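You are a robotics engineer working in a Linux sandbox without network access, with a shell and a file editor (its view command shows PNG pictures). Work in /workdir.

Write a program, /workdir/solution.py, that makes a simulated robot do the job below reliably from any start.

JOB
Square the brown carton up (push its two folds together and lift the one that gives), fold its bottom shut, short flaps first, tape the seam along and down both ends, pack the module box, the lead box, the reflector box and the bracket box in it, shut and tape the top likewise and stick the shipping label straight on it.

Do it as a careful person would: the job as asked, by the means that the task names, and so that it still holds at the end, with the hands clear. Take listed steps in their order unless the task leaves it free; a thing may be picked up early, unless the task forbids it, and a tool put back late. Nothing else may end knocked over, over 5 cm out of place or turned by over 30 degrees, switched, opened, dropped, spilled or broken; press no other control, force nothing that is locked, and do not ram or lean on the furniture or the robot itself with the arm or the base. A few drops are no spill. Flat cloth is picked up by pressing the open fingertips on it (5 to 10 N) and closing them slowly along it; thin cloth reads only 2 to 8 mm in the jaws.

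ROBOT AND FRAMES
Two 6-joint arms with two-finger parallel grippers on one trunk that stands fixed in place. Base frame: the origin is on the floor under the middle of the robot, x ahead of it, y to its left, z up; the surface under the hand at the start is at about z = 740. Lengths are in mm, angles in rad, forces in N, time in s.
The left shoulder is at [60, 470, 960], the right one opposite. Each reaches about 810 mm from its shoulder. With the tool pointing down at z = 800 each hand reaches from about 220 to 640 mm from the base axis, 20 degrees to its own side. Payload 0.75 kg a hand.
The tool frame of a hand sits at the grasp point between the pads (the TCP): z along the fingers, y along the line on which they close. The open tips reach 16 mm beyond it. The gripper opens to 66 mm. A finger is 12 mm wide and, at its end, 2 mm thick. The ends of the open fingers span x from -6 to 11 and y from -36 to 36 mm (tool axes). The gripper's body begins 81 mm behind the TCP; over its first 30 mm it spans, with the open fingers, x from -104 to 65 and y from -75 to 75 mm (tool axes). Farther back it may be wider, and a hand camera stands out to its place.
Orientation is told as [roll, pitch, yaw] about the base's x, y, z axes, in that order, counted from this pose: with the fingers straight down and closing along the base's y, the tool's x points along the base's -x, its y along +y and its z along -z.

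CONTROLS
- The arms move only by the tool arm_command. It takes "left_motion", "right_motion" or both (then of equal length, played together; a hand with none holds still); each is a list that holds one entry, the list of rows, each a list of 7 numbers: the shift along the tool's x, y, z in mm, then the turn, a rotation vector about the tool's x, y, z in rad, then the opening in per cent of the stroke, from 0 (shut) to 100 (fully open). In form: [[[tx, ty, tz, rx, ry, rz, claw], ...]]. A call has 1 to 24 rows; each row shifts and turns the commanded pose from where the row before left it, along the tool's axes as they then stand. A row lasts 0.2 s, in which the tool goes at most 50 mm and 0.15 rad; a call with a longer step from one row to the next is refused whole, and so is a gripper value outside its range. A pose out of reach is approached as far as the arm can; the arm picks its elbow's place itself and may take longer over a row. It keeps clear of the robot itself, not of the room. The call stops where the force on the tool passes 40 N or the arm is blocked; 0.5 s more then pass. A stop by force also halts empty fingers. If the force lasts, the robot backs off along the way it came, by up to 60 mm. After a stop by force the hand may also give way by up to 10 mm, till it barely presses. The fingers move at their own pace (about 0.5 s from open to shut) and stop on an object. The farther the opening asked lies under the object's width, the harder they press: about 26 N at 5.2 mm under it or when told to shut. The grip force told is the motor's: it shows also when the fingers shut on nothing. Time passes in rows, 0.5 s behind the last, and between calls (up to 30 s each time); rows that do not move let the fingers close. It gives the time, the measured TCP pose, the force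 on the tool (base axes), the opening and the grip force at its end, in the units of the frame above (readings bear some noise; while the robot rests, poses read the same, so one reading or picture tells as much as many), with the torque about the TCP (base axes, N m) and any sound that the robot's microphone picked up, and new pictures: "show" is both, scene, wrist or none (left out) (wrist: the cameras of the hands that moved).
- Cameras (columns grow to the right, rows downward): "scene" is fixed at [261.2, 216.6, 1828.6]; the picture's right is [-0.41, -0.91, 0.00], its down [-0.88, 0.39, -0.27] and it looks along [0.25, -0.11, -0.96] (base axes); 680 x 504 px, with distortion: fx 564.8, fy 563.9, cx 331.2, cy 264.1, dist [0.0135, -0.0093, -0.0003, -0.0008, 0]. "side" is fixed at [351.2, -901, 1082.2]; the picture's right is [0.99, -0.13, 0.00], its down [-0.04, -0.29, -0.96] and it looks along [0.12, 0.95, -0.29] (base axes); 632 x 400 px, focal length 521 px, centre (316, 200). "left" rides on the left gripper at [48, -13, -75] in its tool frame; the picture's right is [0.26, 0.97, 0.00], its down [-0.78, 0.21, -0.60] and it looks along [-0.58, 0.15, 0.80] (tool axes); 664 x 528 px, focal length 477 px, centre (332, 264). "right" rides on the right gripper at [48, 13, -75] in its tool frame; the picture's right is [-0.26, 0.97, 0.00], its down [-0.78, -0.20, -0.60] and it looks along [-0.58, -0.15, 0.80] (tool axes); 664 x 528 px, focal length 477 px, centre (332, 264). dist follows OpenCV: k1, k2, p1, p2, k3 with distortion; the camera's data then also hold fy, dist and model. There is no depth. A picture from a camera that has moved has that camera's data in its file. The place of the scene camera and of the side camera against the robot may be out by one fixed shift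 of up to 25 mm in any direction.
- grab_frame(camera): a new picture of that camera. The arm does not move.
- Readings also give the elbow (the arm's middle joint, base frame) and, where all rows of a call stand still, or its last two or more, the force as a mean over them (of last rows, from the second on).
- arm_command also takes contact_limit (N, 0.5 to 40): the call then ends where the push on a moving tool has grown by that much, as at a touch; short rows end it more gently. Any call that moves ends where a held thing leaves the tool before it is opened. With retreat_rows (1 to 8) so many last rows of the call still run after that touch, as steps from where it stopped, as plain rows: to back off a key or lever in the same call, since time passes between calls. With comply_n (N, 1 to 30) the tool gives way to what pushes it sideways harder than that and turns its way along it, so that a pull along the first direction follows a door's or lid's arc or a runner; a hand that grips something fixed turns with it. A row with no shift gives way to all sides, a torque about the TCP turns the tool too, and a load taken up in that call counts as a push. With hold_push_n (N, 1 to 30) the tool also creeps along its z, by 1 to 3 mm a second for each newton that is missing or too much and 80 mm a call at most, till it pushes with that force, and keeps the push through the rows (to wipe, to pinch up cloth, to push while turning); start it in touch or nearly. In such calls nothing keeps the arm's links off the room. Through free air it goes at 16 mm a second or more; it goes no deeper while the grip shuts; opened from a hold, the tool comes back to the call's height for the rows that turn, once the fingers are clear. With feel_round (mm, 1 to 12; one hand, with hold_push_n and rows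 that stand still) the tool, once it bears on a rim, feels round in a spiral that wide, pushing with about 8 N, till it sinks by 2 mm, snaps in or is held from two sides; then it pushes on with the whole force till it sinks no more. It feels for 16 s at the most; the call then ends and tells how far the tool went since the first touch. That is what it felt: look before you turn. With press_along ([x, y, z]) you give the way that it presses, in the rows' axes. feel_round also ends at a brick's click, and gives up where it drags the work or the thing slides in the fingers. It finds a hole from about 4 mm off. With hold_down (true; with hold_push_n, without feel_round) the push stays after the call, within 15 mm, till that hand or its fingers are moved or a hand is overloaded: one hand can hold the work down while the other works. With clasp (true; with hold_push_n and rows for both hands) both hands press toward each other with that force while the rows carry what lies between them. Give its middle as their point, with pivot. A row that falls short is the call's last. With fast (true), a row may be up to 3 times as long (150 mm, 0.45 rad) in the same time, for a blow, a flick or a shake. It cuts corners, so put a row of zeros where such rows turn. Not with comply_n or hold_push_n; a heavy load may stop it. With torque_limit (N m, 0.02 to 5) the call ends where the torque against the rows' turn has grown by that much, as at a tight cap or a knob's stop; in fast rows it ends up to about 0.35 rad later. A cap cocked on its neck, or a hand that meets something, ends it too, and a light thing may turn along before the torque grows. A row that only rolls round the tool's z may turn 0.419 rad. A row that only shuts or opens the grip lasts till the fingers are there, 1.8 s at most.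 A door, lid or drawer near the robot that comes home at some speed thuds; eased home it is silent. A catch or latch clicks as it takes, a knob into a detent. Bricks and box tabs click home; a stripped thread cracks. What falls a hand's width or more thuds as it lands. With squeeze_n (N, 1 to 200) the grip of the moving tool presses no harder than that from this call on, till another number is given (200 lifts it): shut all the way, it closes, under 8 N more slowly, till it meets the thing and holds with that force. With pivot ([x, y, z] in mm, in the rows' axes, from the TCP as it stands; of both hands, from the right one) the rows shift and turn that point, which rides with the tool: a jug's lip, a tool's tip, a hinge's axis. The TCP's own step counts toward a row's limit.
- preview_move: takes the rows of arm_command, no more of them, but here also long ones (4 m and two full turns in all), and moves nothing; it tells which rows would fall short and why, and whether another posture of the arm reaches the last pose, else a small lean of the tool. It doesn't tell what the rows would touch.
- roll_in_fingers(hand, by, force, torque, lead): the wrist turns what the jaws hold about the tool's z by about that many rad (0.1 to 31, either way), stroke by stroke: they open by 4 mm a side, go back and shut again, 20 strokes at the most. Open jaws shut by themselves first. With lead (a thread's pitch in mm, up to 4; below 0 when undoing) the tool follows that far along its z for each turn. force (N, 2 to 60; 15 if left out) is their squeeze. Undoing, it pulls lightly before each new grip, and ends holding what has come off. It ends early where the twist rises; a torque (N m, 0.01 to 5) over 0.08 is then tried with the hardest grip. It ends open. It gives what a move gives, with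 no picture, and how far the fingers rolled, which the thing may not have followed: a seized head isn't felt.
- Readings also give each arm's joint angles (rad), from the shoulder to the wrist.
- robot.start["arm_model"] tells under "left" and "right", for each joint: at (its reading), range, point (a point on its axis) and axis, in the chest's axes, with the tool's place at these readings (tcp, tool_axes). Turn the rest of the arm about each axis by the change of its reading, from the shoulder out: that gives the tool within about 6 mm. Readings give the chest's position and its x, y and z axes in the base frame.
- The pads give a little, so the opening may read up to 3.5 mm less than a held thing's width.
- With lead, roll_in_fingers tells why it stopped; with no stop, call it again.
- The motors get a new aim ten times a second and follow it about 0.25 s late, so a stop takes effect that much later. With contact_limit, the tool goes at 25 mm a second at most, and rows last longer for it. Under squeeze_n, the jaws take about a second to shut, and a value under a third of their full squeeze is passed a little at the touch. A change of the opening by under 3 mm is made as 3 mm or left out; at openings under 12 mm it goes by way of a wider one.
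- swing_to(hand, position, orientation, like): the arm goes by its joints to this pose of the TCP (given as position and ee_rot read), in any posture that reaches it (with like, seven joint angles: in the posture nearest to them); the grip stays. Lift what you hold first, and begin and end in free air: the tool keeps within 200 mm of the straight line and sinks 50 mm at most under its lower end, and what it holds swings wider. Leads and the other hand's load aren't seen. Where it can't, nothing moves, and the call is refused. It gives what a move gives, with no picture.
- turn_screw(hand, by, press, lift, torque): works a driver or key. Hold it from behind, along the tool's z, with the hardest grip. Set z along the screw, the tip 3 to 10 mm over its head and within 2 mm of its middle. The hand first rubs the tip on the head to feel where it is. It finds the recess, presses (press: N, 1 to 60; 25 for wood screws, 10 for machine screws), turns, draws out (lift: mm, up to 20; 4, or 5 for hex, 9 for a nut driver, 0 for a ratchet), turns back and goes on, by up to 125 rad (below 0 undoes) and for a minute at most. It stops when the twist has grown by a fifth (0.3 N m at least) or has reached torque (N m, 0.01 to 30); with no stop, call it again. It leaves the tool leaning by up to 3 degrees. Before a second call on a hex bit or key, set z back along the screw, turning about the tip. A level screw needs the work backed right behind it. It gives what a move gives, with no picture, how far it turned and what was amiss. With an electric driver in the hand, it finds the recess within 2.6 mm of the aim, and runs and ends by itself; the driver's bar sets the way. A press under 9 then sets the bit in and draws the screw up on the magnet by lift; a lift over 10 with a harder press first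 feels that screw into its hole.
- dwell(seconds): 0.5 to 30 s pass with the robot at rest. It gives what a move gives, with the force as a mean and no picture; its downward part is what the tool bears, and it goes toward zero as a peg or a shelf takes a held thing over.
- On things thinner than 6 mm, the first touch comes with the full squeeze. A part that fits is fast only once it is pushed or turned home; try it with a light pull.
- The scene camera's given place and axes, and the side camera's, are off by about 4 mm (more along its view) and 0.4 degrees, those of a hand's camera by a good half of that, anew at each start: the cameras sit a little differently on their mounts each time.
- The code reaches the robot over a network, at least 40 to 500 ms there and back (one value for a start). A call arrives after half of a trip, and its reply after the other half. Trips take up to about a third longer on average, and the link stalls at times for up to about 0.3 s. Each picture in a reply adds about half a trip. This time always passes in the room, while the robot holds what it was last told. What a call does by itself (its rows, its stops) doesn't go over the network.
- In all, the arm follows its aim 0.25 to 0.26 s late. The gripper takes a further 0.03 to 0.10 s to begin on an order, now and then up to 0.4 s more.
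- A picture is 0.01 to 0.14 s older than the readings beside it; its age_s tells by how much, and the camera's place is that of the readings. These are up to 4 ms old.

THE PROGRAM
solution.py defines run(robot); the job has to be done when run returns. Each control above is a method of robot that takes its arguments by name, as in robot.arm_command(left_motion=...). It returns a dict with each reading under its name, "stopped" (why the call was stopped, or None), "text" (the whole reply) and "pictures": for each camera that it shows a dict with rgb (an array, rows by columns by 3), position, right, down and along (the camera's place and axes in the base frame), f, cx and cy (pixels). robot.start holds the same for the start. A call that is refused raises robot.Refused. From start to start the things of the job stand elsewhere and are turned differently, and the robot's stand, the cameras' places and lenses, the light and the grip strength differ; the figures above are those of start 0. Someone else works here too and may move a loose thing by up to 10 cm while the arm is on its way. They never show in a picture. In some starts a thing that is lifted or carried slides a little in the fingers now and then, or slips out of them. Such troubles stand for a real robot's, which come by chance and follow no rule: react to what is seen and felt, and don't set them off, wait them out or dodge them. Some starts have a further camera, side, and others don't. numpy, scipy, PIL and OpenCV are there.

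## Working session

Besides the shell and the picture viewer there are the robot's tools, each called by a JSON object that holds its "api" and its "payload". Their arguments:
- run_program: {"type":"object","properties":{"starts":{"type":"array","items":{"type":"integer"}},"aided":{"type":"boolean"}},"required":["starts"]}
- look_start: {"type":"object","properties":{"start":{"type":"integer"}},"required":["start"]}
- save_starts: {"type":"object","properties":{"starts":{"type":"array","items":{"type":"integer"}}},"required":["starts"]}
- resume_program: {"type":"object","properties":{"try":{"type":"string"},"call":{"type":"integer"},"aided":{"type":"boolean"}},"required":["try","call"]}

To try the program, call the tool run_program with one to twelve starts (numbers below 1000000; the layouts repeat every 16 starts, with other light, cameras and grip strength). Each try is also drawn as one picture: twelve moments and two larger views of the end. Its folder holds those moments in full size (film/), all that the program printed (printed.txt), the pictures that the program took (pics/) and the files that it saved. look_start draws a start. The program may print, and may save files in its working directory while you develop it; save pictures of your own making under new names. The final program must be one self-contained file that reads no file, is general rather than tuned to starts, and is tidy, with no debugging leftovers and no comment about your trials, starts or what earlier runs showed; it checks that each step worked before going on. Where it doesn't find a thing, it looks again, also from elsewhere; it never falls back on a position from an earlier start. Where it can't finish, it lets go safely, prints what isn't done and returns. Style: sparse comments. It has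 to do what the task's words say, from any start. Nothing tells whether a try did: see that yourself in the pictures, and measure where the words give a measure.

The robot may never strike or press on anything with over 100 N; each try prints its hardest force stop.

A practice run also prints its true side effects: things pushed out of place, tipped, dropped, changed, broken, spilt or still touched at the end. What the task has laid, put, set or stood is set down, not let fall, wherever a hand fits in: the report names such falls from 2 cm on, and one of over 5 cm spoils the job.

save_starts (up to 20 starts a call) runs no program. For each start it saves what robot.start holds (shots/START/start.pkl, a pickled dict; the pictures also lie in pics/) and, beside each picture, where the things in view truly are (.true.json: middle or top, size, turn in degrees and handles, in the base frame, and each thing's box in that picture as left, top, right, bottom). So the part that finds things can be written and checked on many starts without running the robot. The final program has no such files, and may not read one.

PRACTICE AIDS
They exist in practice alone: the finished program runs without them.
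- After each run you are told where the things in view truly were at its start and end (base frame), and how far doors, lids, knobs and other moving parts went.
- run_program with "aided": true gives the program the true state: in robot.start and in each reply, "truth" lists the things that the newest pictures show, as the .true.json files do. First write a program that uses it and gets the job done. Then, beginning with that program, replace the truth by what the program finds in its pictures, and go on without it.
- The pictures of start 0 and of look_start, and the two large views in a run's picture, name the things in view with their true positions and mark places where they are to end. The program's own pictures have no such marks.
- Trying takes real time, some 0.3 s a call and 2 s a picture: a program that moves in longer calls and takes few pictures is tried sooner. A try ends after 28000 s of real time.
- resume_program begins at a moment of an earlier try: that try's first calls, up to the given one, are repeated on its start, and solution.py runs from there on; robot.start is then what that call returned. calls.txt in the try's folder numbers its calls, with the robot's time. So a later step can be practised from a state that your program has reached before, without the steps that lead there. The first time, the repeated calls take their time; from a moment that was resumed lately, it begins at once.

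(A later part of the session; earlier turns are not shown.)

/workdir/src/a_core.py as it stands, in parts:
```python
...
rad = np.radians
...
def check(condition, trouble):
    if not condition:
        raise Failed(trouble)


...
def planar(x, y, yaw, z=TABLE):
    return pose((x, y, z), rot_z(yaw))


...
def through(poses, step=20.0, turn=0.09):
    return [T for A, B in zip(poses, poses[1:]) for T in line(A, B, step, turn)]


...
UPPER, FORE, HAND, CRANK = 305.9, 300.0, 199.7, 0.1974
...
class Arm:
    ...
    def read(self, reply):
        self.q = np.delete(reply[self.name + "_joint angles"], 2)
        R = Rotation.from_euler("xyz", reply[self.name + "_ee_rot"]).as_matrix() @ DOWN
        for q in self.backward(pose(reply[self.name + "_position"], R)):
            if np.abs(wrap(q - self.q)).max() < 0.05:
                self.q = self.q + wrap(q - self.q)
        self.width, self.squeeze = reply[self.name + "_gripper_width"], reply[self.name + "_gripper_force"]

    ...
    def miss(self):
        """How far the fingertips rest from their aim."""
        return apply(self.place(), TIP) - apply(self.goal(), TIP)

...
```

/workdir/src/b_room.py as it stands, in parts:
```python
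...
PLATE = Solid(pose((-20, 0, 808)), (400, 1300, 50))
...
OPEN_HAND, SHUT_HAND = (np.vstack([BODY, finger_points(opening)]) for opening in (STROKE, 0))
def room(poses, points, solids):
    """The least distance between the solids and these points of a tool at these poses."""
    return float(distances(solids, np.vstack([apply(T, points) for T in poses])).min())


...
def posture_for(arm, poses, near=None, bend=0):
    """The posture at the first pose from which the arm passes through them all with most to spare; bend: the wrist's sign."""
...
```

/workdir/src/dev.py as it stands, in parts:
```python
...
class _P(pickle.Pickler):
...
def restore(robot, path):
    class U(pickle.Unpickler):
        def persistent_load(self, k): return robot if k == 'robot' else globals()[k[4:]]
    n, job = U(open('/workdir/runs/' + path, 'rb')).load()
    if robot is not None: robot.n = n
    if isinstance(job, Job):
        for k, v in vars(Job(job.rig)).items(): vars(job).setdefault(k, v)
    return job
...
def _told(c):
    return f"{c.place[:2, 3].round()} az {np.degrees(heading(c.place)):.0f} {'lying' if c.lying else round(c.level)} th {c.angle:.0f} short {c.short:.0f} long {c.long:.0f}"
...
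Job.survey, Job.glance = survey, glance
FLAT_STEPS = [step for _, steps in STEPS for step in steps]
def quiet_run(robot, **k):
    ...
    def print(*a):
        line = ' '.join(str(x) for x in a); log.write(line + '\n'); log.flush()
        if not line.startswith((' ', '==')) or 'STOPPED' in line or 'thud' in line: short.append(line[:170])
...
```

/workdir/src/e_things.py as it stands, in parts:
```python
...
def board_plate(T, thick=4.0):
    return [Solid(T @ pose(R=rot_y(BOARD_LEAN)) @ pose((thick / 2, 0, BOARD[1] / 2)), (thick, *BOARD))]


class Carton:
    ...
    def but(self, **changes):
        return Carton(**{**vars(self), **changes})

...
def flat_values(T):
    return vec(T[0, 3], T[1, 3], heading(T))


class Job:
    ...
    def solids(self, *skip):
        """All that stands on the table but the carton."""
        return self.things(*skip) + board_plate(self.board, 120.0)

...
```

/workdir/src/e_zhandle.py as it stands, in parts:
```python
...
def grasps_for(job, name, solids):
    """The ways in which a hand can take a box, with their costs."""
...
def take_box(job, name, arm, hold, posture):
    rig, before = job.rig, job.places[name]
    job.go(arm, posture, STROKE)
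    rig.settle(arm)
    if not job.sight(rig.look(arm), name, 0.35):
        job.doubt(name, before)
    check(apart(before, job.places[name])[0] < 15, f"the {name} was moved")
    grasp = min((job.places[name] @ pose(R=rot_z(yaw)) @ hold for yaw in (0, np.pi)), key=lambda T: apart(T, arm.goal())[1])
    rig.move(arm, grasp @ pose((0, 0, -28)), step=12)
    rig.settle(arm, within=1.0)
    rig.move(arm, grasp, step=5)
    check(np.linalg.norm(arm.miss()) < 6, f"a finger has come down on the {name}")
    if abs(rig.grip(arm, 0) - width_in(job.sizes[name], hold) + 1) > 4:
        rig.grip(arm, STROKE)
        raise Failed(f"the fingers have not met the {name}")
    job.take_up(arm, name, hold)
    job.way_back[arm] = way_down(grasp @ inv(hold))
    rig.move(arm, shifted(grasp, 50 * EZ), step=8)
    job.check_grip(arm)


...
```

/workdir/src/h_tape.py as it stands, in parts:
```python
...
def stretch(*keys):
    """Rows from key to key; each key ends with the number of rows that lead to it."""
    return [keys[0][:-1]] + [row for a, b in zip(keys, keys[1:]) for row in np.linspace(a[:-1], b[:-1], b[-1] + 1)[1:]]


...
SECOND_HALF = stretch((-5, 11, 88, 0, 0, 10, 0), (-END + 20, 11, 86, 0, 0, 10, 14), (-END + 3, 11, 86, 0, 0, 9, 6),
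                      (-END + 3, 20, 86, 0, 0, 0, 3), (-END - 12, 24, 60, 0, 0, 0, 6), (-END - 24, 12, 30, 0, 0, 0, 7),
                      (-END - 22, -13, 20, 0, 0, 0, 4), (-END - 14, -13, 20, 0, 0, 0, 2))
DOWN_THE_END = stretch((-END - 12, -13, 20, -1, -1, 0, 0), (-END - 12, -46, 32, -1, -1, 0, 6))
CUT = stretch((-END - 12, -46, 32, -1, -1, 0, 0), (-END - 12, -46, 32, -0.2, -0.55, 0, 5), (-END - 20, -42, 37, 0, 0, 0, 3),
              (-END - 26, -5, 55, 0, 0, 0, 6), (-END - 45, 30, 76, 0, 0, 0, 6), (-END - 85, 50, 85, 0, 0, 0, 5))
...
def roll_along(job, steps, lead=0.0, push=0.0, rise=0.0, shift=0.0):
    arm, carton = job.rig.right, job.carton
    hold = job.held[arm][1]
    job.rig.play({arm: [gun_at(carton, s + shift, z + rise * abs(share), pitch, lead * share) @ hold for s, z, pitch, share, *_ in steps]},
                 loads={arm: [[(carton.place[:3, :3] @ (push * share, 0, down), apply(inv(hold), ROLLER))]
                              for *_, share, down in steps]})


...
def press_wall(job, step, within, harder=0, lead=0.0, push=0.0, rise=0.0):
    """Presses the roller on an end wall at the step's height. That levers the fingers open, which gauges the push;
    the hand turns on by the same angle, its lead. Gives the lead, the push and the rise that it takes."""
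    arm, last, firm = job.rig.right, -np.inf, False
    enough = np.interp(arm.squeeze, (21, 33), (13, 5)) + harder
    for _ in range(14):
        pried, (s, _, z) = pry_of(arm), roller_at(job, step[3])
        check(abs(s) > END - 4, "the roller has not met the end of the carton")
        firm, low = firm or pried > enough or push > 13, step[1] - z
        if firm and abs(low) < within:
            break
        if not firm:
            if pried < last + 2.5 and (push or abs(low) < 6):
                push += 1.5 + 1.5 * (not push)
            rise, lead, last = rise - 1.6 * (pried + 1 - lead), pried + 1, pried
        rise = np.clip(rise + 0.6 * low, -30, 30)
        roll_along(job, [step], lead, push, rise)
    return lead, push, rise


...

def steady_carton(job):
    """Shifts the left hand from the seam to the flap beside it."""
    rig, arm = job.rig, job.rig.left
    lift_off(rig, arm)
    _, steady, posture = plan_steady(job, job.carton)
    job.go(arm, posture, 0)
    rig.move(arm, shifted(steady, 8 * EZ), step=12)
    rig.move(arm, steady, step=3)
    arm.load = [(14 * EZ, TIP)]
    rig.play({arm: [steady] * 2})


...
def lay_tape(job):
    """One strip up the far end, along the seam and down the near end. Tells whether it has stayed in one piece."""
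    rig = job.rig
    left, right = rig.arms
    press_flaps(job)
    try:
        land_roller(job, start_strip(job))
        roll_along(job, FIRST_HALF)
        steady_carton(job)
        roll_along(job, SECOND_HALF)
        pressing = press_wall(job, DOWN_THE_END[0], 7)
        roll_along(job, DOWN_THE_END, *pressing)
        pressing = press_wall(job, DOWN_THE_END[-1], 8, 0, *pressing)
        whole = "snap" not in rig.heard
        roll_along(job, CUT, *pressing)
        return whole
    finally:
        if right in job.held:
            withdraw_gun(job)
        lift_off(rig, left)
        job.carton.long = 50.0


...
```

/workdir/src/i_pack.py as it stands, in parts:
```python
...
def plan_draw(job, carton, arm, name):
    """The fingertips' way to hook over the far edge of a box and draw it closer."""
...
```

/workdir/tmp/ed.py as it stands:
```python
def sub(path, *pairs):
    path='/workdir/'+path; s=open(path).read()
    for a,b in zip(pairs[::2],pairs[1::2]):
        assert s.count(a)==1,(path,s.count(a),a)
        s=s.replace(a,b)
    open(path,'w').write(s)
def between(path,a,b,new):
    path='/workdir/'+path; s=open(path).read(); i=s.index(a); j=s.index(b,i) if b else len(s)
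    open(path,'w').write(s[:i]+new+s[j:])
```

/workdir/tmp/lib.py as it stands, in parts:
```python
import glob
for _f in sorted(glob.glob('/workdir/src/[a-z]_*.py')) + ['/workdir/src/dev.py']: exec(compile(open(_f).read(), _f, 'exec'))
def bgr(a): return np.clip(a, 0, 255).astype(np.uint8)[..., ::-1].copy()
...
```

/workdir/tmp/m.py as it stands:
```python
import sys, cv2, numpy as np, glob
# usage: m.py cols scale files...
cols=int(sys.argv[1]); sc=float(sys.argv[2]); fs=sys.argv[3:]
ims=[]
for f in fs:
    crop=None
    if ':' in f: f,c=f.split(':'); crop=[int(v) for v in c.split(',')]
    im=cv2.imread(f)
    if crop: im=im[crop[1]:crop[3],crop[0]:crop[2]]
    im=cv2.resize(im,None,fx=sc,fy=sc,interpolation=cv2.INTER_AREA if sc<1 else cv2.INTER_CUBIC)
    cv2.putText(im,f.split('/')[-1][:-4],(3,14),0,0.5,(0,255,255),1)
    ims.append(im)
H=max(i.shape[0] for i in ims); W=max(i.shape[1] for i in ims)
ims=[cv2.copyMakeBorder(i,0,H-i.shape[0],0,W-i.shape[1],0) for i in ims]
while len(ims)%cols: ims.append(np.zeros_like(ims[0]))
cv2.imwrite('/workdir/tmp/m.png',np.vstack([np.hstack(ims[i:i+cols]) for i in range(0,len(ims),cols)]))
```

{"api": "resume_program", "payload": {"try": "106_start16", "call": 643, "aided": true}}

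```text
start 16: the program ran to its end; ended at 1934 s after 114 calls; force stops 0; side effects: wp gun is still touched; picture: runs/108_start16/film.png
truly, at the start (base frame, mm): brown carton middle [414.0, 85.0, 742.0], turned -65.0 degrees; module box middle [348.0, 312.0, 758.0], turned -66.0 degrees; brown carton inside top [374.0, 66.0, 818.0], turned -65.0 degrees; lead box middle [496.0, 306.0, 755.0], turned 88.0 degrees; reflector box middle [594.0, 490.0, 751.0], turned -179.0 degrees; bracket box middle [415.0, -430.0, 756.0], turned 11.0 degrees; shipping label middle [661.0, 228.0, 815.0], turned -91.0 degrees; brown carton back bottom flap middle [398.0, -89.0, 751.0], turned to 0.0 degrees (shut 90.0, open 0.0); brown carton right bottom flap middle [416.0, -119.0, 744.0], turned to -0.0 degrees (shut 90.0, open 0.0); brown carton back wall middle [478.0, -51.0, 751.0], turned to 178.0 degrees (shut 90.0, open 0.0); brown carton front bottom flap middle [334.0, 47.0, 742.0], turned to 0.0 degrees (shut 90.0, open 0.0); brown carton left bottom flap middle [322.0, 80.0, 748.0], turned to 0.0 degrees (shut 90.0, open 0.0); brown carton left wall middle [399.0, 117.0, 748.0], turned to 2.0 degrees (shut 90.0, open 0.0); red tape gun middle [470.0, -245.0, 769.0], turned 14.0 degrees; brown carton left top flap middle [476.0, 153.0, 748.0], turned to 0.0 degrees (shut 90.0, open 0.0); brown carton back top flap middle [558.0, -13.0, 751.0], turned to 0.0 degrees (shut 90.0, open 0.0)
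truly, at the end (base frame, mm): brown carton middle [361.0, -62.0, 792.0], turned 140.0 degrees; bracket box middle [389.0, -28.0, 811.0], turned -130.0 degrees; shipping label middle [661.0, 228.0, 815.0], turned -91.0 degrees; red tape gun middle [506.0, -122.0, 1068.0], turned 35.0 degrees; brown carton back top flap middle [435.0, 26.0, 843.0], turned to 90.3 degrees (shut 90.0, open 0.0); brown carton back wall middle [460.0, 56.0, 792.0], turned to 89.9 degrees (shut 90.0, open 0.0); brown carton left top flap middle [467.0, -50.0, 839.0], turned to 90.0 degrees (shut 90.0, open 0.0); brown carton right top flap middle [354.0, 44.0, 839.0], turned to 90.0 degrees (shut 90.0, open 0.0); brown carton front top flap middle [385.0, -33.0, 843.0], turned to 90.2 degrees (shut 90.0, open 0.0); brown carton right wall middle [324.0, 69.0, 792.0], turned to 90.1 degrees (shut 90.0, open 0.0); brown carton left wall middle [496.0, -75.0, 792.0], turned to 90.1 degrees (shut 90.0, open 0.0); label feeder middle [687.0, 228.0, 777.0], turned -91.0 degrees; leaflet middle [864.0, 0.0, 873.0], turned -90.0 degrees
truly, parts that move: brown carton back bottom flap turns from 90 (shut) to 0 (open) degrees: 0 at the start, -7.5 to 90.3 on the way, 90 at the end; brown carton right bottom flap turns from 90 (shut) to 0 (open) degrees: -0 at the start, -0 to 144.1 on the way, 89.7 at the end; brown carton back wall turns from 90 (shut) to 0 (open) degrees: 178 at the start, 45.2 to 178 on the way, 89.9 at the end; brown carton front bottom flap turns from 90 (shut) to 0 (open) degrees: 0 at the start, -1.2 to 90.4 on the way, 90 at the end; brown carton left bottom flap turns from 90 (shut) to 0 (open) degrees: 0 at the start, 0 to 141.4 on the way, 89.7 at the end; brown carton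 left wall turns from 90 (shut) to 0 (open) degrees: 2 at the start, 2 to 134.8 on the way, 90.1 at the end; brown carton left top flap turns from 90 (shut) to 0 (open) degrees: 0 at the start, -0.9 to 136.7 on the way, 90 at the end; brown carton back top flap turns from 90 (shut) to 0 (open) degrees: 0 at the start, -100.3 to 90.3 on the way, 90.3 at the end
 13 81] [] pry 0.5 at [96. -2. 11.] 
   #702 arm_command: heard: rip, rip, rip
    [702] [ 0 11 88] [] pry 0.5 at [ 5. -2. 11.] 
   #715 arm_command: heard: rip, rip, rip
    [716] [-127  -13   20] [] pry 0.5 at [-131.   -2.  -13.] 
    [718] [-125  -13   20] [ 1.5  0.  -2.2] pry 0.5 at [-126.   -4.  -15.] true [-122.    4.  -12.] pitch 19
    [720] [-125  -13   20] [ 1.5  3.  -1.3] pry 0.5 at [-124.   -4.  -14.] true [-121.    2.  -12.] pitch 19
    [722] [-125  -13   20] [ 1.5  4.5 -0.9] pry 0.5 at [-123.   -4.  -13.] true [-121.    2.  -12.] pitch 19
    [724] [-125  -13   20] [ 1.5  6.  -1. ] pry 0.5 at [-122.   -4.  -12.] true [-121.    1.  -13.] pitch 20
    [726] [-125  -13   20] [ 1.5  7.5 -1.9] pry 1.4 at [-122.   -2.  -14.] true [-121.   -0.  -14.] pitch 21
    [728] [-125  -13   20] [ 2.4  9.  -2.9] pry 2.3 at [-122.   -0.  -14.] true [-121.   -1.  -14.] pitch 21
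    [730] [-125  -13   20] [ 3.3 10.5 -3.9] pry 3.2 at [-120.    2.  -13.] true [-122.    1.  -15.] pitch 22
    [732] [-125  -13   20] [ 4.2 12.  -5.2] pry 5.3 at [-121.    2.  -17.] true [-122.   -2.  -19.] pitch 23
   #733 arm_command: heard: rip
    [734] [-125  -13   20] [ 6.3 13.5 -6. ] pry 8.0 at [-121.    4.  -21.] true [-122.   -1.  -21.] pitch 24
    [736] [-125  -13   20] [ 6.3 13.5 -0.9] pry 8.7 at [-119.    1.  -24.] true [-123.   -5.  -25.] pitch 25
    [738] [-125  -13   20] [ 6.3 13.5  6. ] pry 10.5 at [-120.    1.  -26.] true [-123.   -7.  -25.] pitch 26
    [740] [-125  -13   20] [ 6.3 13.5 13.9] pry 11.2 at [-120.    0.  -21.] true [-123.   -9.  -19.] pitch 26
   #741 arm_command: heard: rip
    [742] [-125  -13   20] [ 6.3 13.5 18.5] pry 11.2 at [-119.   -0.  -17.] true [-124.  -10.  -17.] pitch 27
    [744] [-125  -18   22] [ 6.3 13.5 18.5] pry 11.2 at [-118.    0.  -16.] true [-122.   -8.  -15.] pitch 28
   #745 arm_command: heard: rip
    [746] [-125  -30   26] [ 6.3 13.5 18.5] pry 11.2 at [-118.    1.  -23.] true [-123.   -8.  -23.] pitch 32
    [748] [-125  -40   30] [ 6.3 13.5 18.5] pry 11.2 at [-118.   -0.  -35.] true [-124.  -11.  -35.] pitch 36
    [750] [-125  -46   32] [ 6.3 13.5 18.5] pry 11.2 at [-118.    0.  -39.] true [-123.  -10.  -39.] pitch 37
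   #752 arm_command: heard: snap
    [752] [-198   50   85] [ 6.3 13.5 18.5] pry 0.5 at [-203.    0.   50.] 
GAVE UP Failed('end') ['tape_seam:2474', 'put_back:2988']
== ck_failed: call 755 t 1933 cpu 3
end [757] | true [410.  -3. 792.] az -40 axis [  0   0 100] th 90 bb=90 bt=90 fb=90 ft=90 lb=90 lt=90 rt=90
```

```bash
cd /workdir; grep -v "^truly" runs/108_start16/printed.txt | sed -n '3,42p' | cut -c1-150
```

```text
  glance [665] | true [410.  -3. 792.] az -40 axis [  0   0 100] th 90 bt=49 fb=90 ft=49 lt=87 rb=90 rt=87
    [670] [127 -48 130] [] pry 0.5 at [131.   2. -42.] 
    [672] [125 -48 130] [ 1.5  0.  -6. ] pry 0.5 at [125.  -0. -49.] true [130.  11. -48.] pitch 131
    [674] [125 -48 130] [ 1.5  3.  -5.4] pry 0.5 at [124.  -0. -49.] true [130.  11. -49.] pitch 130
   #675 arm_command: heard: rip
    [676] [125 -48 130] [ 1.5  4.5 -4.5] pry 0.5 at [124.  -1. -51.] true [130.   8. -52.] pitch 130
    [678] [125 -48 130] [ 1.5  6.  -2.8] pry 0.5 at [123.  -1. -52.] true [130.   9. -53.] pitch 130
   #679 arm_command: heard: snap, rip
    [680] [125 -48 130] [ 1.5  7.5 -0.5] pry 1.4 at [123.  -1. -54.] true [129.  10. -54.] pitch 129
    [682] [125 -48 130] [2.4 9.  1.3] pry 2.3 at [122.  -1. -53.] true [129.  10. -55.] pitch 128
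    [684] [125 -48 130] [ 3.3 10.5  2.9] pry 5.3 at [124.  -1. -55.] true [130.  11. -57.] pitch 126
    [686] [125 -42 130] [ 3.3 10.5  2.9] pry 5.3 at [121.  -1. -53.] true [130.   9. -57.] pitch 125
   #687 arm_command: heard: snap, rip
    [688] [125 -31 130] [ 3.3 10.5  2.9] pry 6.1 at [122.  -0. -43.] true [131.  11. -47.] pitch 124
   #689 arm_command: heard: rip
    [690] [125 -20 130] [ 3.3 10.5  2.9] pry 6.1 at [121.  -1. -33.] true [130.  13. -36.] pitch 124
    [692] [125  -9 130] [ 3.3 10.5  2.9] pry 6.1 at [121.  -1. -22.] true [129.  13. -24.] pitch 125
   #693 arm_command: heard: rip
    [694] [125  -9 130] [ 3.3 10.5 10.4] pry 6.1 at [121.  -1. -15.] true [130.   8. -19.] pitch 124
    [696] [125  -9 130] [ 3.3 10.5 13.7] pry 7.2 at [123.  -0. -14.] true [129.  10. -15.] pitch 124
    [698] [125  -9 130] [ 3.3 10.5 16.6] pry 7.2 at [123.  -1. -10.] true [129.  10. -11.] pitch 124
    [699] [127  42 103] [ 3.3 10.5 16.6] pry 0.5 at [128.   1.  41.] 
   #701 arm_command: heard: rip
    [701] [97 13 81] [] pry 0.5 at [96. -2. 11.] 
   #702 arm_command: heard: rip, rip, rip
    [702] [ 0 11 88] [] pry 0.5 at [ 5. -2. 11.] 
   #715 arm_command: heard: rip, rip, rip
    [716] [-127  -13   20] [] pry 0.5 at [-131.   -2.  -13.] 
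    [718] [-125  -13   20] [ 1.5  0.  -2.2] pry 0.5 at [-126.   -4.  -15.] true [-122.    4.  -12.] pitch 19
    [720] [-125  -13   20] [ 1.5  3.  -1.3] pry 0.5 at [-124.   -4.  -14.] true [-121.    2.  -12.] pitch 19
    [722] [-125  -13   20] [ 1.5  4.5 -0.9] pry 0.5 at [-123.   -4.  -13.] true [-121.    2.  -12.] pitch 19
    [724] [-125  -13   20] [ 1.5  6.  -1. ] pry 0.5 at [-122.   -4.  -12.] true [-121.    1.  -13.] pitch 20
    [726] [-125  -13   20] [ 1.5  7.5 -1.9] pry 1.4 at [-122.   -2.  -14.] true [-121.   -0.  -14.] pitch 21
    [728] [-125  -13   20] [ 2.4  9.  -2.9] pry 2.3 at [-122.   -0.  -14.] true [-121.   -1.  -14.] pitch 21
    [730] [-125  -13   20] [ 3.3 10.5 -3.9] pry 3.2 at [-120.    2.  -13.] true [-122.    1.  -15.] pitch 22
    [732] [-125  -13   20] [ 4.2 12.  -5.2] pry 5.3 at [-121.    2.  -17.] true [-122.   -2.  -19.] pitch 23
   #733 arm_command: heard: rip
    [734] [-125  -13   20] [ 6.3 13.5 -6. ] pry 8.0 at [-121.    4.  -21.] true [-122.   -1.  -21.] pitch 24
    [736] [-125  -13   20] [ 6.3 13.5 -0.9] pry 8.7 at [-119.    1.  -24.] true [-123.   -5.  -25.] pitch 25
    [738] [-125  -13   20] [ 6.3 13.5  6. ] pry 10.5 at [-120.    1.  -26.] true [-123.   -7.  -25.] pitch 26
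```

```bash
cd /workdir; A=runs/106_start28/pics; ls $A | grep png | awk -F_ '$1>760 && $1<850' | tr '\n' ' '; grep -B3 -A1 "pack:" runs/106_start{17,21}/log.txt | cut -c1-200; ls runs/106_start17/pics | grep "left.png" | awk -F_ '$1>430 && $1<600' | tr '\n' ' ';  ls runs/106_start21/pics | grep "left.png" | awk -F_ '$1>480 && $1<680' | tr '\n' ' '; sed -n '704,717p' runs/106_start28/calls.txt | tr '\n' ';'
```

```text
779_scene.png 780_scene.png 786_left.png 790_scene.png 794_scene.png 803_scene.png 806_left.png 820_left.png runs/106_start17/log.txt-== ck_09_spread_flaps: call 372 t 897 cpu 31
runs/106_start17/log.txt-  survey [373] [396. -31.] az -28 103 th 90 short 0 long -58 | true [([365.0, -99.0, 792.0], 151.0, 90)]
runs/106_start17/log.txt-  glance [389] | true [400. -31. 792.] az -30 axis [  0   0 100] th 88 bb=90 bt=-59 fb=90 ft=-60
runs/106_start17/log.txt:== ck_10_pack: call 396 t 929 cpu 32
runs/106_start17/log.txt-  survey [400] [396. -31.] az -28 103 th 90 short 0 long -58 | true [([365.0, -99.0, 792.0], 151.0, 90)]
--
runs/106_start17/log.txt-  glance [421] | true [411.  32. 792.] az -17 axis [  0   0 100] th 88 bt=-58 fb=90 ft=-59 lb=90
runs/106_start17/log.txt-== ck_11_shove_module: call 424 t 977 cpu 34
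runs/106_start17/log.txt-  survey [428] [405.  31.] az -16 103 th 90 short 0 long -57 | true [([391.0, -42.0, 792.0], 163.0, 90)]
runs/106_start17/log.txt:pack: a finger has come down on the lead box
runs/106_start17/log.txt-  survey [444] [405.  31.] az -16 103 th 90 short 0 long -57 | true [([391.0, -42.0, 792.0], 163.0, 90)]
runs/106_start17/log.txt:pack: a finger has come down on the lead box
runs/106_start17/log.txt-  survey [456] [405.  31.] az -16 103 th 90 short 0 long -57 | true [([391.0, -42.0, 792.0], 163.0, 90)]
runs/106_start17/log.txt-  glance [475] | true [411.  32. 792.] az -17 axis [  0   0 100] th 88 bb=90 bt=-58 fb=90 ft=-59
runs/106_start17/log.txt:== ck_12_pack: call 481 t 1049 cpu 36
runs/106_start17/log.txt-  survey [485] [405.  31.] az -16 103 th 90 short 0 long -57 | true [([391.0, -43.0, 792.0], 163.0, 90)]
runs/106_start17/log.txt-  glance [502] | true [411.  32. 792.] az -17 axis [  0   0 100] th 88 bb=90 bt=-58 fb=90 ft=-59
runs/106_start17/log.txt:== ck_13_pack: call 511 t 1088 cpu 38
runs/106_start17/log.txt-  survey [515] [405.  31.] az -16 103 th 90 short 0 long -57 | true [([391.0, -43.0, 792.0], 163.0, 90)]
runs/106_start17/log.txt-  glance [528] | true [411.  32. 792.] az -17 axis [  0   0 100] th 88 bb=90 bt=-58 fb=90 ft=-59
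runs/106_start17/log.txt:== ck_14_pack: call 537 t 1122 cpu 39
runs/106_start17/log.txt-  survey [542] [405.  31.] az -16 103 th 90 short 0 long -57 | true [([391.0, -43.0, 792.0], 163.0, 90)]
--
runs/106_start21/log.txt-== ck_09_spread_flaps: call 437 t 1083 cpu 27
runs/106_start21/log.txt-  survey [438] [401.  39.] az -9 103 th 90 short 0 long -57 | true [([394.0, -35.0, 792.0], 171.0, 90)]
runs/106_start21/log.txt-  glance [455] | true [404.  41. 792.] az -9 axis [  0   0 100] th 88 bb=90 bt=-58 fb=90 ft=-60
runs/106_start21/log.txt:== ck_10_pack: call 462 t 1122 cpu 28
runs/106_start21/log.txt-  survey [466] [401.  39.] az -9 103 th 90 short 0 long -57 | true [([394.0, -35.0, 792.0], 171.0, 90)]
--
runs/106_start21/log.txt-== ck_11_shove_module: call 474 t 1146 cpu 29
runs/106_start21/log.txt-  survey [478] [401.  39.] az -9 103 th 90 short 0 long -57 | true [([394.0, -35.0, 792.0], 171.0, 90)]
runs/106_start21/log.txt-  glance [493] | true [404.  41. 792.] az -9 axis [  0   0 100] th 88 bb=90 bt=-58 fb=90 ft=-60
runs/106_start21/log.txt:== ck_12_pack: call 500 t 1187 cpu 30
runs/106_start21/log.txt-  survey [504] [400.  37.] az -8 103 th 90 short 0 long -57 | true [([395.0, -37.0, 792.0], 171.0, 90)]
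runs/106_start21/log.txt:pack: the fingers have not met the reflector box
runs/106_start21/log.txt-  survey [517] [400.  37.] az -8 103 th 90 short 0 long -57 | true [([395.0, -37.0, 792.0], 171.0, 90)] reflector box [448.  413.1 -39.2]
runs/106_start21/log.txt-  glance [535] | true [404.  40. 792.] az -9 axis [  0   0 100] th 88 bb=90 bt=-58 fb=90 ft=-60
runs/106_start21/log.txt:== ck_13_pack: call 544 t 1256 cpu 33
runs/106_start21/log.txt-  survey [549] [400.  37.] az -8 103 th 90 short 0 long -57 | true [([395.0, -37.0, 792.0], 171.0, 90)]
runs/106_start21/log.txt-  glance [565] | true [404.  40. 792.] az -9 axis [  0   0 100] th 88 bb=90 bt=-58 fb=90 ft=-60
runs/106_start21/log.txt:== ck_14_pack: call 574 t 1301 cpu 35
runs/106_start21/log.txt-  survey [579] [400.  37.] az -8 103 th 90 short 0 long -57 | true [([395.0, -37.0, 792.0], 171.0, 90)]
474_left.png 486_left.png 501_left.png 528_left.png 486_left.png 526_left.png 553_left.png 566_left.png 704 1985.0 s arm_command;705 1990.2 s arm_command;706 1991.5 s arm_command;707 1992.6 s arm_command;708 1993.8 s arm_command;709 1995.0 s arm_command;710 1996.2 s arm_command;711 1997.4 s arm_command;712 1998.6 s arm_command;713 1999.8 s arm_command;714 2002.1 s arm_command;715 2005.7 s arm_command;716 2009.2 s arm_command;717 2014.6 s arm_command;
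```

```bash
cd /workdir; A=runs/106_start28/pics; B=runs/106_start17/pics; C=runs/106_start21/pics; python3 tmp/m.py 4 0.7 $A/779_scene.png $A/786_left.png $B/474_left.png $B/486_left.png $B/501_left.png $C/553_left.png $C/566_left.png $C/$(ls $C | grep scene.png | awk -F_ '$1>553' | head -1); sed -n '429,466p' runs/106_start17/calls.txt | tr '\n' ';'
```

```text
429 984.0 s arm_command;430 985.5 s swing_to;431 986.8 s swing_to;432 987.6 s arm_command;433 988.4 s arm_command;434 989.2 s arm_command;435 989.3 s grab_frame;436 990.9 s arm_command;437 991.7 s arm_command;438 992.5 s arm_command;439 993.3 s arm_command;440 995.1 s arm_command;441 998.5 s arm_command;442 999.9 s swing_to;443 1001.3 s swing_to;444 1001.4 s grab_frame;445 1003.3 s swing_to;446 1004.7 s swing_to;447 1004.8 s grab_frame;448 1006.3 s arm_command;449 1007.1 s arm_command;450 1007.9 s arm_command;451 1008.7 s arm_command;452 1010.5 s arm_command;453 1014.0 s arm_command;454 1015.4 s swing_to;455 1016.7 s swing_to;456 1016.8 s grab_frame;457 1018.8 s swing_to;458 1020.1 s swing_to;459 1020.9 s arm_command;460 1021.8 s arm_command;461 1022.7 s arm_command;462 1022.8 s grab_frame;463 1024.4 s arm_command;464 1025.2 s arm_command;465 1026.0 s arm_command;466 1026.8 s arm_command;
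```

View /workdir/tmp/m.png

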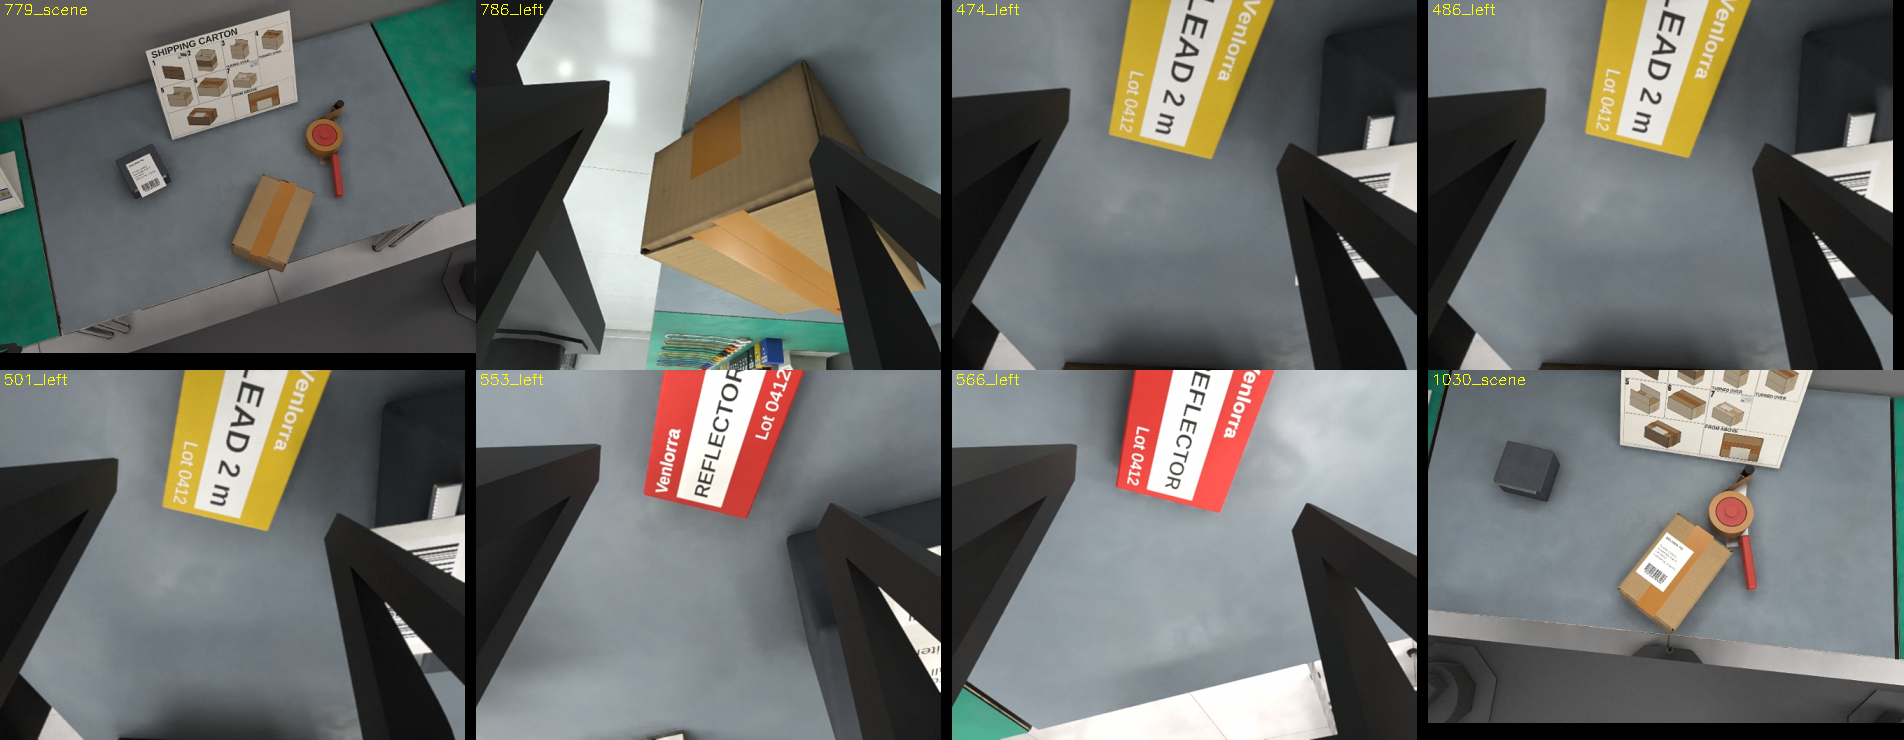

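```bash
cd /workdir; cat > tmp/p.py <<'E'
exec(open('/workdir/tmp/ed.py').read())
sub('src/h_tape.py','firm or pried > enough or push > 13,','firm or pried > enough or push > 13 + harder / 2,',
'''def steady_carton(job):''','''def finish_strip(job):
    """Rolls the tape down the near end, again and harder if it is not heard to take, and cuts it.
    Tells whether it has stayed in one piece."""
    rig, whole = job.rig, True
    for harder in (0, 4, 8):
        whole, rig.heard = whole and "snap" not in rig.heard, ""
        pressing = press_wall(job, DOWN_THE_END[0], 7, harder)
        whole = whole and "snap" not in rig.heard
        roll_along(job, DOWN_THE_END, *pressing)
        pressing = press_wall(job, DOWN_THE_END[-1], 8, harder, *pressing)
        if "rip" in rig.heard or harder == 8:
            break
        roll_along(job, CUT[:8] + SECOND_HALF[-1:] * 2, *pressing)
    roll_along(job, CUT, *pressing)
    return whole


def steady_carton(job):''',
'''        pressing = press_wall(job, DOWN_THE_END[0], 7)
        roll_along(job, DOWN_THE_END, *pressing)
        pressing = press_wall(job, DOWN_THE_END[-1], 8, 0, *pressing)
        whole = "snap" not in rig.heard
        roll_along(job, CUT, *pressing)
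        return whole
''','''        return finish_strip(job)
''',
'''        roll_along(job, CUT[:8] + SECOND_HALF[-1:] * 2, *pressing)
''','''        roll_along(job, CUT[:8] + stretch((*CUT[8], 0), (*SECOND_HALF[-3], 5), (*SECOND_HALF[-1], 2)), *pressing)
''')
sub('src/e_zhandle.py','check(np.linalg.norm(arm.miss()) < 6, f"a finger','check(arm.miss() @ grasp[:3, 2] > -8, f"a finger')
sub('src/dev.py','FLAT_STEPS =','''_back_off = back_off
def back_off(job):
    r = job.rig.robot.last
    print('    misses', *(f"{a.name} {a.miss()} F {r.get(a.name + '_contact_force')} w {a.width}" for a in job.rig.arms))
    _back_off(job)
FLAT_STEPS =''')
E
python3 tmp/p.py; cat tmp/dbg.py; cat > tmp/t.py <<'E'
exec(open('/workdir/tmp/lib.py').read())
job=restore(None,'106_start20/ck_failed.pkl')
print({n:(flat_values(T)*(1,1,57.3)).round() for n,T in job.places.items()}, job.edge, flat_values(job.board), flat_values(job.feeder), _told(job.carton))
name='lead box'; arm=job.rig.left
for a in job.rig.arms:
  for x,y,az in ((400,-70,-15),(400,-130,-15),(345,-130,-35),(0,-900,0)):
    try: print(a.name,x,y,plan_draw(job,job.carton.but(place=planar(x,y,rad(az))),a,name)[0])
    except Failed as e: print(a.name,x,y,e)
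print(arm.shoulder, arm.foot[:3,3], np.degrees(arm.zero))
E
python3 tmp/t.py; cat tmp/dry.py | head -70
```

```text
import sys; _a=sys.argv; __name__='x'
exec(open('/workdir/tmp/dry.py').read())
_rate=rate; LOG=[]
def rate(arm, options, points, solids, enough=20.0, moving=(), bend=0):
    try: return _rate(arm, options, points, solids, enough, moving, bend)
    except Failed:
        LOG.append((arm, options, points, solids, moving)); raise
def explain(arm, options, points, solids, moving):
    rows=[]
    for cost,poses,tag in options:
        d=[room(poses,points,[s]) for s in solids]; k=int(np.argmin(d))
        mv=min([room([T], points, there) for T, there in zip(poses, moving)],default=999)
        sp=posture_for(arm, poses[:1]+through(poses,20,.15), arm.aim)[0]
        pl=room(poses,OPEN_HAND,[PLATE]); pi=int(np.argmin([room([T],points,[solids[k]]) for T in poses]))
        rows.append((min(d[k],mv,pl,sp*100+6),f'cost {cost:.2f} solid {k}/{len(solids)} at {solids[k].T[:3,3].round()} pose {pi} d {d[k]:.0f} plate {pl:.0f} moving {mv:.0f} spare {sp:.2f}'))
    print(arm.name,len(options),'options')
    for r in sorted(rows,key=lambda r:-r[0])[:4]: print('   ',r[1])
job=dry(int(_a[1]))
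for l in LOG[-int(_a[2]) if len(_a)>2 else -2:]: explain(*l)
if len(_a)>3:
    for arm,options,*_ in LOG[-int(_a[2]):]:
        for c,poses,tag in options[:int(_a[3])]:
            for q in arm.postures(poses[0]):
                rows=[]
                for T in poses:
                    q=arm.solve(T,q)
                    if q is None: rows.append(None); break
                    rows.append(np.degrees(q).round().astype(int).tolist())
                print(arm.name,tag if np.isscalar(tag) else '',rows[::max(1,len(rows)//5)]+rows[-1:])
{'label': array([605., 316.,  -0.]), 'lead box': array([ 668.,  136., -103.]), 'reflector box': array([530., 459.,  19.]), 'bracket box': array([ 377., -440.,  -73.]), 'tape gun': array([ 503., -250.,    2.])} 286.0 [766.4  -5.9  -0. ] [604.8 315.7  -0. ] [388.  39.] az -9 103 th 90 short 0 long -57
left 400 -70 the left hand finds no way to get there
left 400 -130 the left hand finds no way to get there
left 345 -130 the left hand finds no way to get there
left 0 -900 the left hand finds no way to get there
right 400 -70 the right hand finds no way to get there
right 400 -130 the right hand finds no way to get there
right 345 -130 the right hand finds no way to get there
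right 0 -900 the right hand finds no way to get there
[ 59.6 469.8 960. ] [-10.4  -2.3  -0.8] [ 0.6 -0.3 -0.2 -1.8 -0.1  0.6]
# kinematic dry run with perfect perception: python3 tmp/dry.py layouts...
import sys
exec(open('/workdir/tmp/lib.py').read())
TR = pickle.load(open('/workdir/tmp/layouts.pkl', 'rb'))
class Fake:
    class Refused(Exception): pass
    def __init__(s, n): s.start = pickle.load(open(f'/workdir/shots/{n}/start.pkl', 'rb')); s.t = 0; s.calls = 0
    def reply(s, **k):
        r = dict(time=s.t, stopped=None, text='heard: rip', pictures={}, truth=[])
        for a in RIG.arms:
            T = a.forward(a.aim); r[a.name + '_position'] = T[:3, 3]; r[a.name + '_ee_rot'] = Rotation.from_matrix(T[:3, :3] @ DOWN).as_euler('xyz'); r[a.name + '_joint angles'] = np.insert(a.aim, 2, 0)
            w = 0
            for name, P in list(JOB.places.items()):
                if name == 'tape gun' and np.linalg.norm(apply(P, (-39, -18, 0)) - T[:3, 3]) < 15: w = 22
                if name in BOXES and distances([Solid(P, JOB.sizes[name])], T[:3, 3])[0] < 8 and s.open[a.name]: w = np.abs(T[:3, 1] @ P[:3, :3]) @ JOB.sizes[name]
            if a in JOB.held: w = a.width
            r[a.name + '_gripper_width'] = max(a.claw * .66, w); r[a.name + '_gripper_force'] = 26; r[a.name + '_contact_force'] = r[a.name + '_ft_torque'] = [0, 0, 0]
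            s.open[a.name] = r[a.name + '_gripper_width'] > 10
        s.calls += 1
        return r
    open = dict(left=True, right=True)
    arm_command = swing_to = dwell = grab_frame = reply
def fake_survey(job, *expected, free=(), wanted=()):
    job.park()
    c = job.carton
    if c.lying and c.angle > 30: c.angle = 45.0
    if 'drawn' in vars(job): job.places[job.drawn[0]] = job.drawn[1]; del job.drawn
Job.survey = fake_survey; Job.glance = lambda job: None
Job.sight = lambda *a: True
Job.sight_carton = lambda job, view, expected, *a, **k: expected[0]
Rig.look = lambda *a: None
tape_on = lambda *a: np.ones(3)
def seam_taped(job):
    job.n_seam = getattr(job, 'n_seam', 0) + 1
    return 0.0 if job.n_seam == 3 else 1.0
sight_label = lambda job, T: T
sight_roller = lambda job, **k: None
press_wall = lambda *a: (12, 7, 0)
Job.look_in_hand = lambda *a: None
_draw = draw_near
def draw_near(job, name):
    B = job.places[name]; job.drawn = (name, shifted(B, -75 * unit((B[:3, 3] - job.rig.left.shoulder) * (1, 1, 0)))); print('   (draw near)', name); _draw(job, name)
_slide, _take = slide_gun, take_box
def slide_gun(job, T): print('   (slide gun)', (flat_values(T) * (1, 1, 57.3)).round()); _slide(job, T)
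_pb = Job.put_back
def put_back(job, arm):
    name = job.held[arm][0]; _pb(job, arm)
    if name != 'tape gun': print('   (aside)', name, (flat_values(job.places[name]) * (1, 1, 57.3)).round())
Job.put_back = put_back
def dry(n, verbose=False):
    global RIG, JOB
    robot = Fake(n % 16); RIG = Rig(robot); JOB = job = Job(RIG); L = TR[n]
    job.edge, job.board, job.carton = L['edge'], planar(*L['board']), Carton(planar(*L['carton']), angle=2.0, lying=True)
    job.span = L['span']; job.places = {k: v.copy() for k, v in L['places'].items()}; job.feeder = job.places['label']; job.gun_home = job.places['tape gun']
    for a in RIG.arms: RIG.swing(a, parked(a))
    out = []
    for k, step in list(enumerate(FLAT_STEPS))[2:]:
        t = time.process_time(); c = robot.calls
        try: step[0](job, *step[1:])
        except Failed as e:
            print(n, 'FAILED', k, step[0].__name__, step[1:], e, [f'{f.name}:{f.lineno}' for f in traceback.extract_tb(e.__traceback__)][1:], _told(job.carton)); return job
        if verbose: print(' ', k, step[0].__name__, f'{time.process_time() - t:.1f}s {robot.calls - c} calls', _told(job.carton))
    stand_back(job)
    print(n, 'ok', robot.calls, 'calls', _told(job.carton), {k[:3]: v[:2, 3].round() for k, v in job.packed.items()})
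    return job
if __name__ == '__main__':
    ns = [int(a) for a in sys.argv[1:]] or range(16)
    for n in ns: dry(n, len(ns) == 1); sys.stdout.flush()
```

View /workdir/runs/106_start20/film/11_1090s.png

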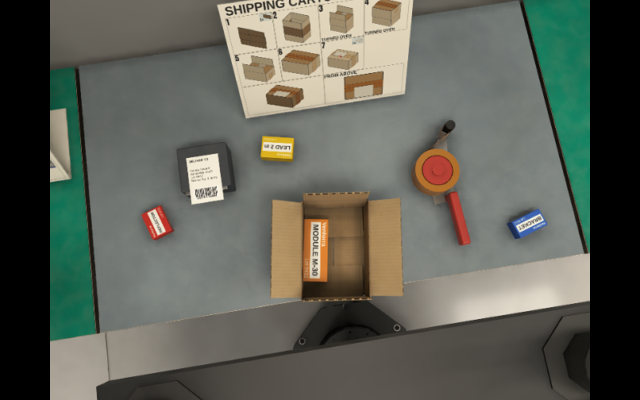

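```bash
cd /workdir; cat > tmp/why.py <<'E'
exec(open('/workdir/tmp/lib.py').read())
_rate=rate; LOG=[]
def rate(arm, options, points, solids, enough=20.0, moving=(), bend=0):
    try: return _rate(arm, options, points, solids, enough, moving, bend)
    except Failed:
        LOG.append((arm, options, points, solids, moving)); raise
def explain(arm, options, points, solids, moving, n=4):
    rows=[]
    for i,(cost,poses,tag) in enumerate(options):
        d=[room(poses,points,[s]) for s in solids]; k=int(np.argmin(d))
        mv=min([room([T], points, there) for T, there in zip(poses, moving)],default=999)
        sp=posture_for(arm, poses[:1]+through(poses,20,.15), arm.aim)[0]
        pl=room(poses,OPEN_HAND,[PLATE]); pi=int(np.argmin([room([T],points,[solids[k]]) for T in poses]))
        w=np.linalg.norm(np.array(poses)[:, :3] @ (0, 0, -HAND, 1) - arm.shoulder, axis=1).max()
        rows.append((min(d[k],mv,pl,sp*100+6),f'#{i} cost {cost:.2f} solid {k}/{len(solids)} at {solids[k].T[:3,3].round()} pose {pi} d {d[k]:.0f} plate {pl:.0f} moving {mv:.0f} spare {sp:.2f} wrist {w:.0f} z {(poses[0][:3,2]*100).round()}'))
    print(arm.name,len(options),'options')
    for r in sorted(rows,key=lambda r:-r[0])[:n]: print('   ',r[1])
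E
cat > tmp/t.py <<'E'
exec(open('/workdir/tmp/why.py').read())
job=restore(None,'106_start20/ck_failed.pkl')
try: plan_draw(job,job.carton.but(place=planar(0,-900,0)),job.rig.left,'lead box')
except Failed: explain(*LOG[-1],n=10)
try: grasps_for(job,'lead box',board_plate(job.board,120.))
except Failed: pass
E
python3 tmp/t.py; sed -n '/^def posture_for/,/^def rate/p' src/b_room.py; python3 - <<'E'
import pickle,numpy as np
TR=pickle.load(open('/workdir/tmp/layouts.pkl','rb'))
for n in range(16):
    L=TR[n]; print(n,{k[:3]:(v[:2,3].round().astype(int).tolist(), int(np.hypot(v[0,3]-60,abs(v[1,3])-470))) for k,v in L['places'].items() if 'box' in k and np.hypot(v[0,3]-60,abs(v[1,3])-470)>500})
E
```

```text
left 84 options
    #60 cost 1.26 solid 10/11 at [600.   0. 690.] pose 1 d 15 plate 253 moving 999 spare -0.02 wrist 578 z [ 75. -23. -62.]
    #62 cost 1.54 solid 0/11 at [641. 316. 778.] pose 2 d 4 plate 256 moving 999 spare -0.00 wrist 574 z [ 75. -23. -62.]
    #61 cost 1.26 solid 10/11 at [600.   0. 690.] pose 1 d 3 plate 243 moving 999 spare -0.01 wrist 575 z [ 75. -23. -62.]
    #63 cost 1.54 solid 10/11 at [600.   0. 690.] pose 1 d 3 plate 246 moving 999 spare 0.01 wrist 571 z [ 75. -23. -62.]
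    #7 cost 1.37 solid 0/11 at [641. 316. 778.] pose 2 d 11 plate 263 moving 999 spare -0.05 wrist 590 z [ 64. -19. -74.]
    #56 cost 1.12 solid 0/11 at [641. 316. 778.] pose 2 d 1 plate 264 moving 999 spare 0.01 wrist 574 z [ 69. -38. -62.]
    #2 cost 1.24 solid 0/11 at [641. 316. 778.] pose 2 d 1 plate 292 moving 999 spare -0.04 wrist 591 z [ 59. -32. -74.]
    #6 cost 1.37 solid 0/11 at [641. 316. 778.] pose 2 d 8 plate 283 moving 999 spare -0.06 wrist 594 z [ 64. -19. -74.]
    #0 cost 0.96 solid 0/11 at [641. 316. 778.] pose 2 d 5 plate 288 moving 999 spare -0.06 wrist 595 z [ 59. -32. -74.]
    #71 cost 1.68 solid 10/11 at [600.   0. 690.] pose 1 d 3 plate 243 moving 999 spare -0.06 wrist 585 z [ 79.  -5. -62.]
def posture_for(arm, poses, near=None, bend=0):
    """The posture at the first pose from which the arm passes through them all with most to spare; bend: the wrist's sign."""
    best = (-1.0, None)
    for first in arm.postures(poses[0]):
        q, spare = first, 1.0 if bend * first[4] >= 0 else -1.0
        for T in poses:
            last, q = q, arm.solve(T, q)
            if q is None:
                spare = -1.0
                break
            spare = min(spare, margin(q), 0.6 * (q[2] - 0.33), 0.7 - np.abs(q - last).max(),
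                        0.09 + abs(q[4]) * (q[4] * last[4] > 0))
        if near is not None:
            spare -= 0.01 * np.abs(first - near).sum()
        if spare > best[0]:
            best = (spare, first)
    return best


def lean(azimuth, tilt):
    """A direction `tilt` degrees off straight down, toward `azimuth` degrees."""
    a, t = rad(azimuth), rad(tilt)
    return vec(np.sin(t) * np.cos(a), np.sin(t) * np.sin(a), -np.cos(t))


def stance(azimuth, tilt, roll=0.0):
    """Tool axes for a leaning hand; with no roll its fingers lie side by side, the camera underneath."""
    return tool_axes(lean(azimuth, tilt), vec(-np.sin(rad(azimuth)), np.cos(rad(azimuth)), 0)) @ rot_z(rad(roll))


def touch(point, normal, R, out=0.0):
    """The pose in which shut fingertips meet a face at this point."""
    return tip_at(point + normal * (out + np.abs(normal @ R)[:2] @ (6, 2.25)), R)


def rate(arm, options, points, solids, enough=20.0, moving=(), bend=0):
0 {'ref': ([594, 490], 534)}
1 {}
2 {'ref': ([652, 462], 592)}
3 {}
4 {'lea': ([669, 140], 692)}
5 {'lea': ([591, 152], 618)}
6 {}
7 {}
8 {'lea': ([506, 115], 570)}
9 {}
10 {}
11 {}
12 {}
13 {}
14 {}
15 {}
```

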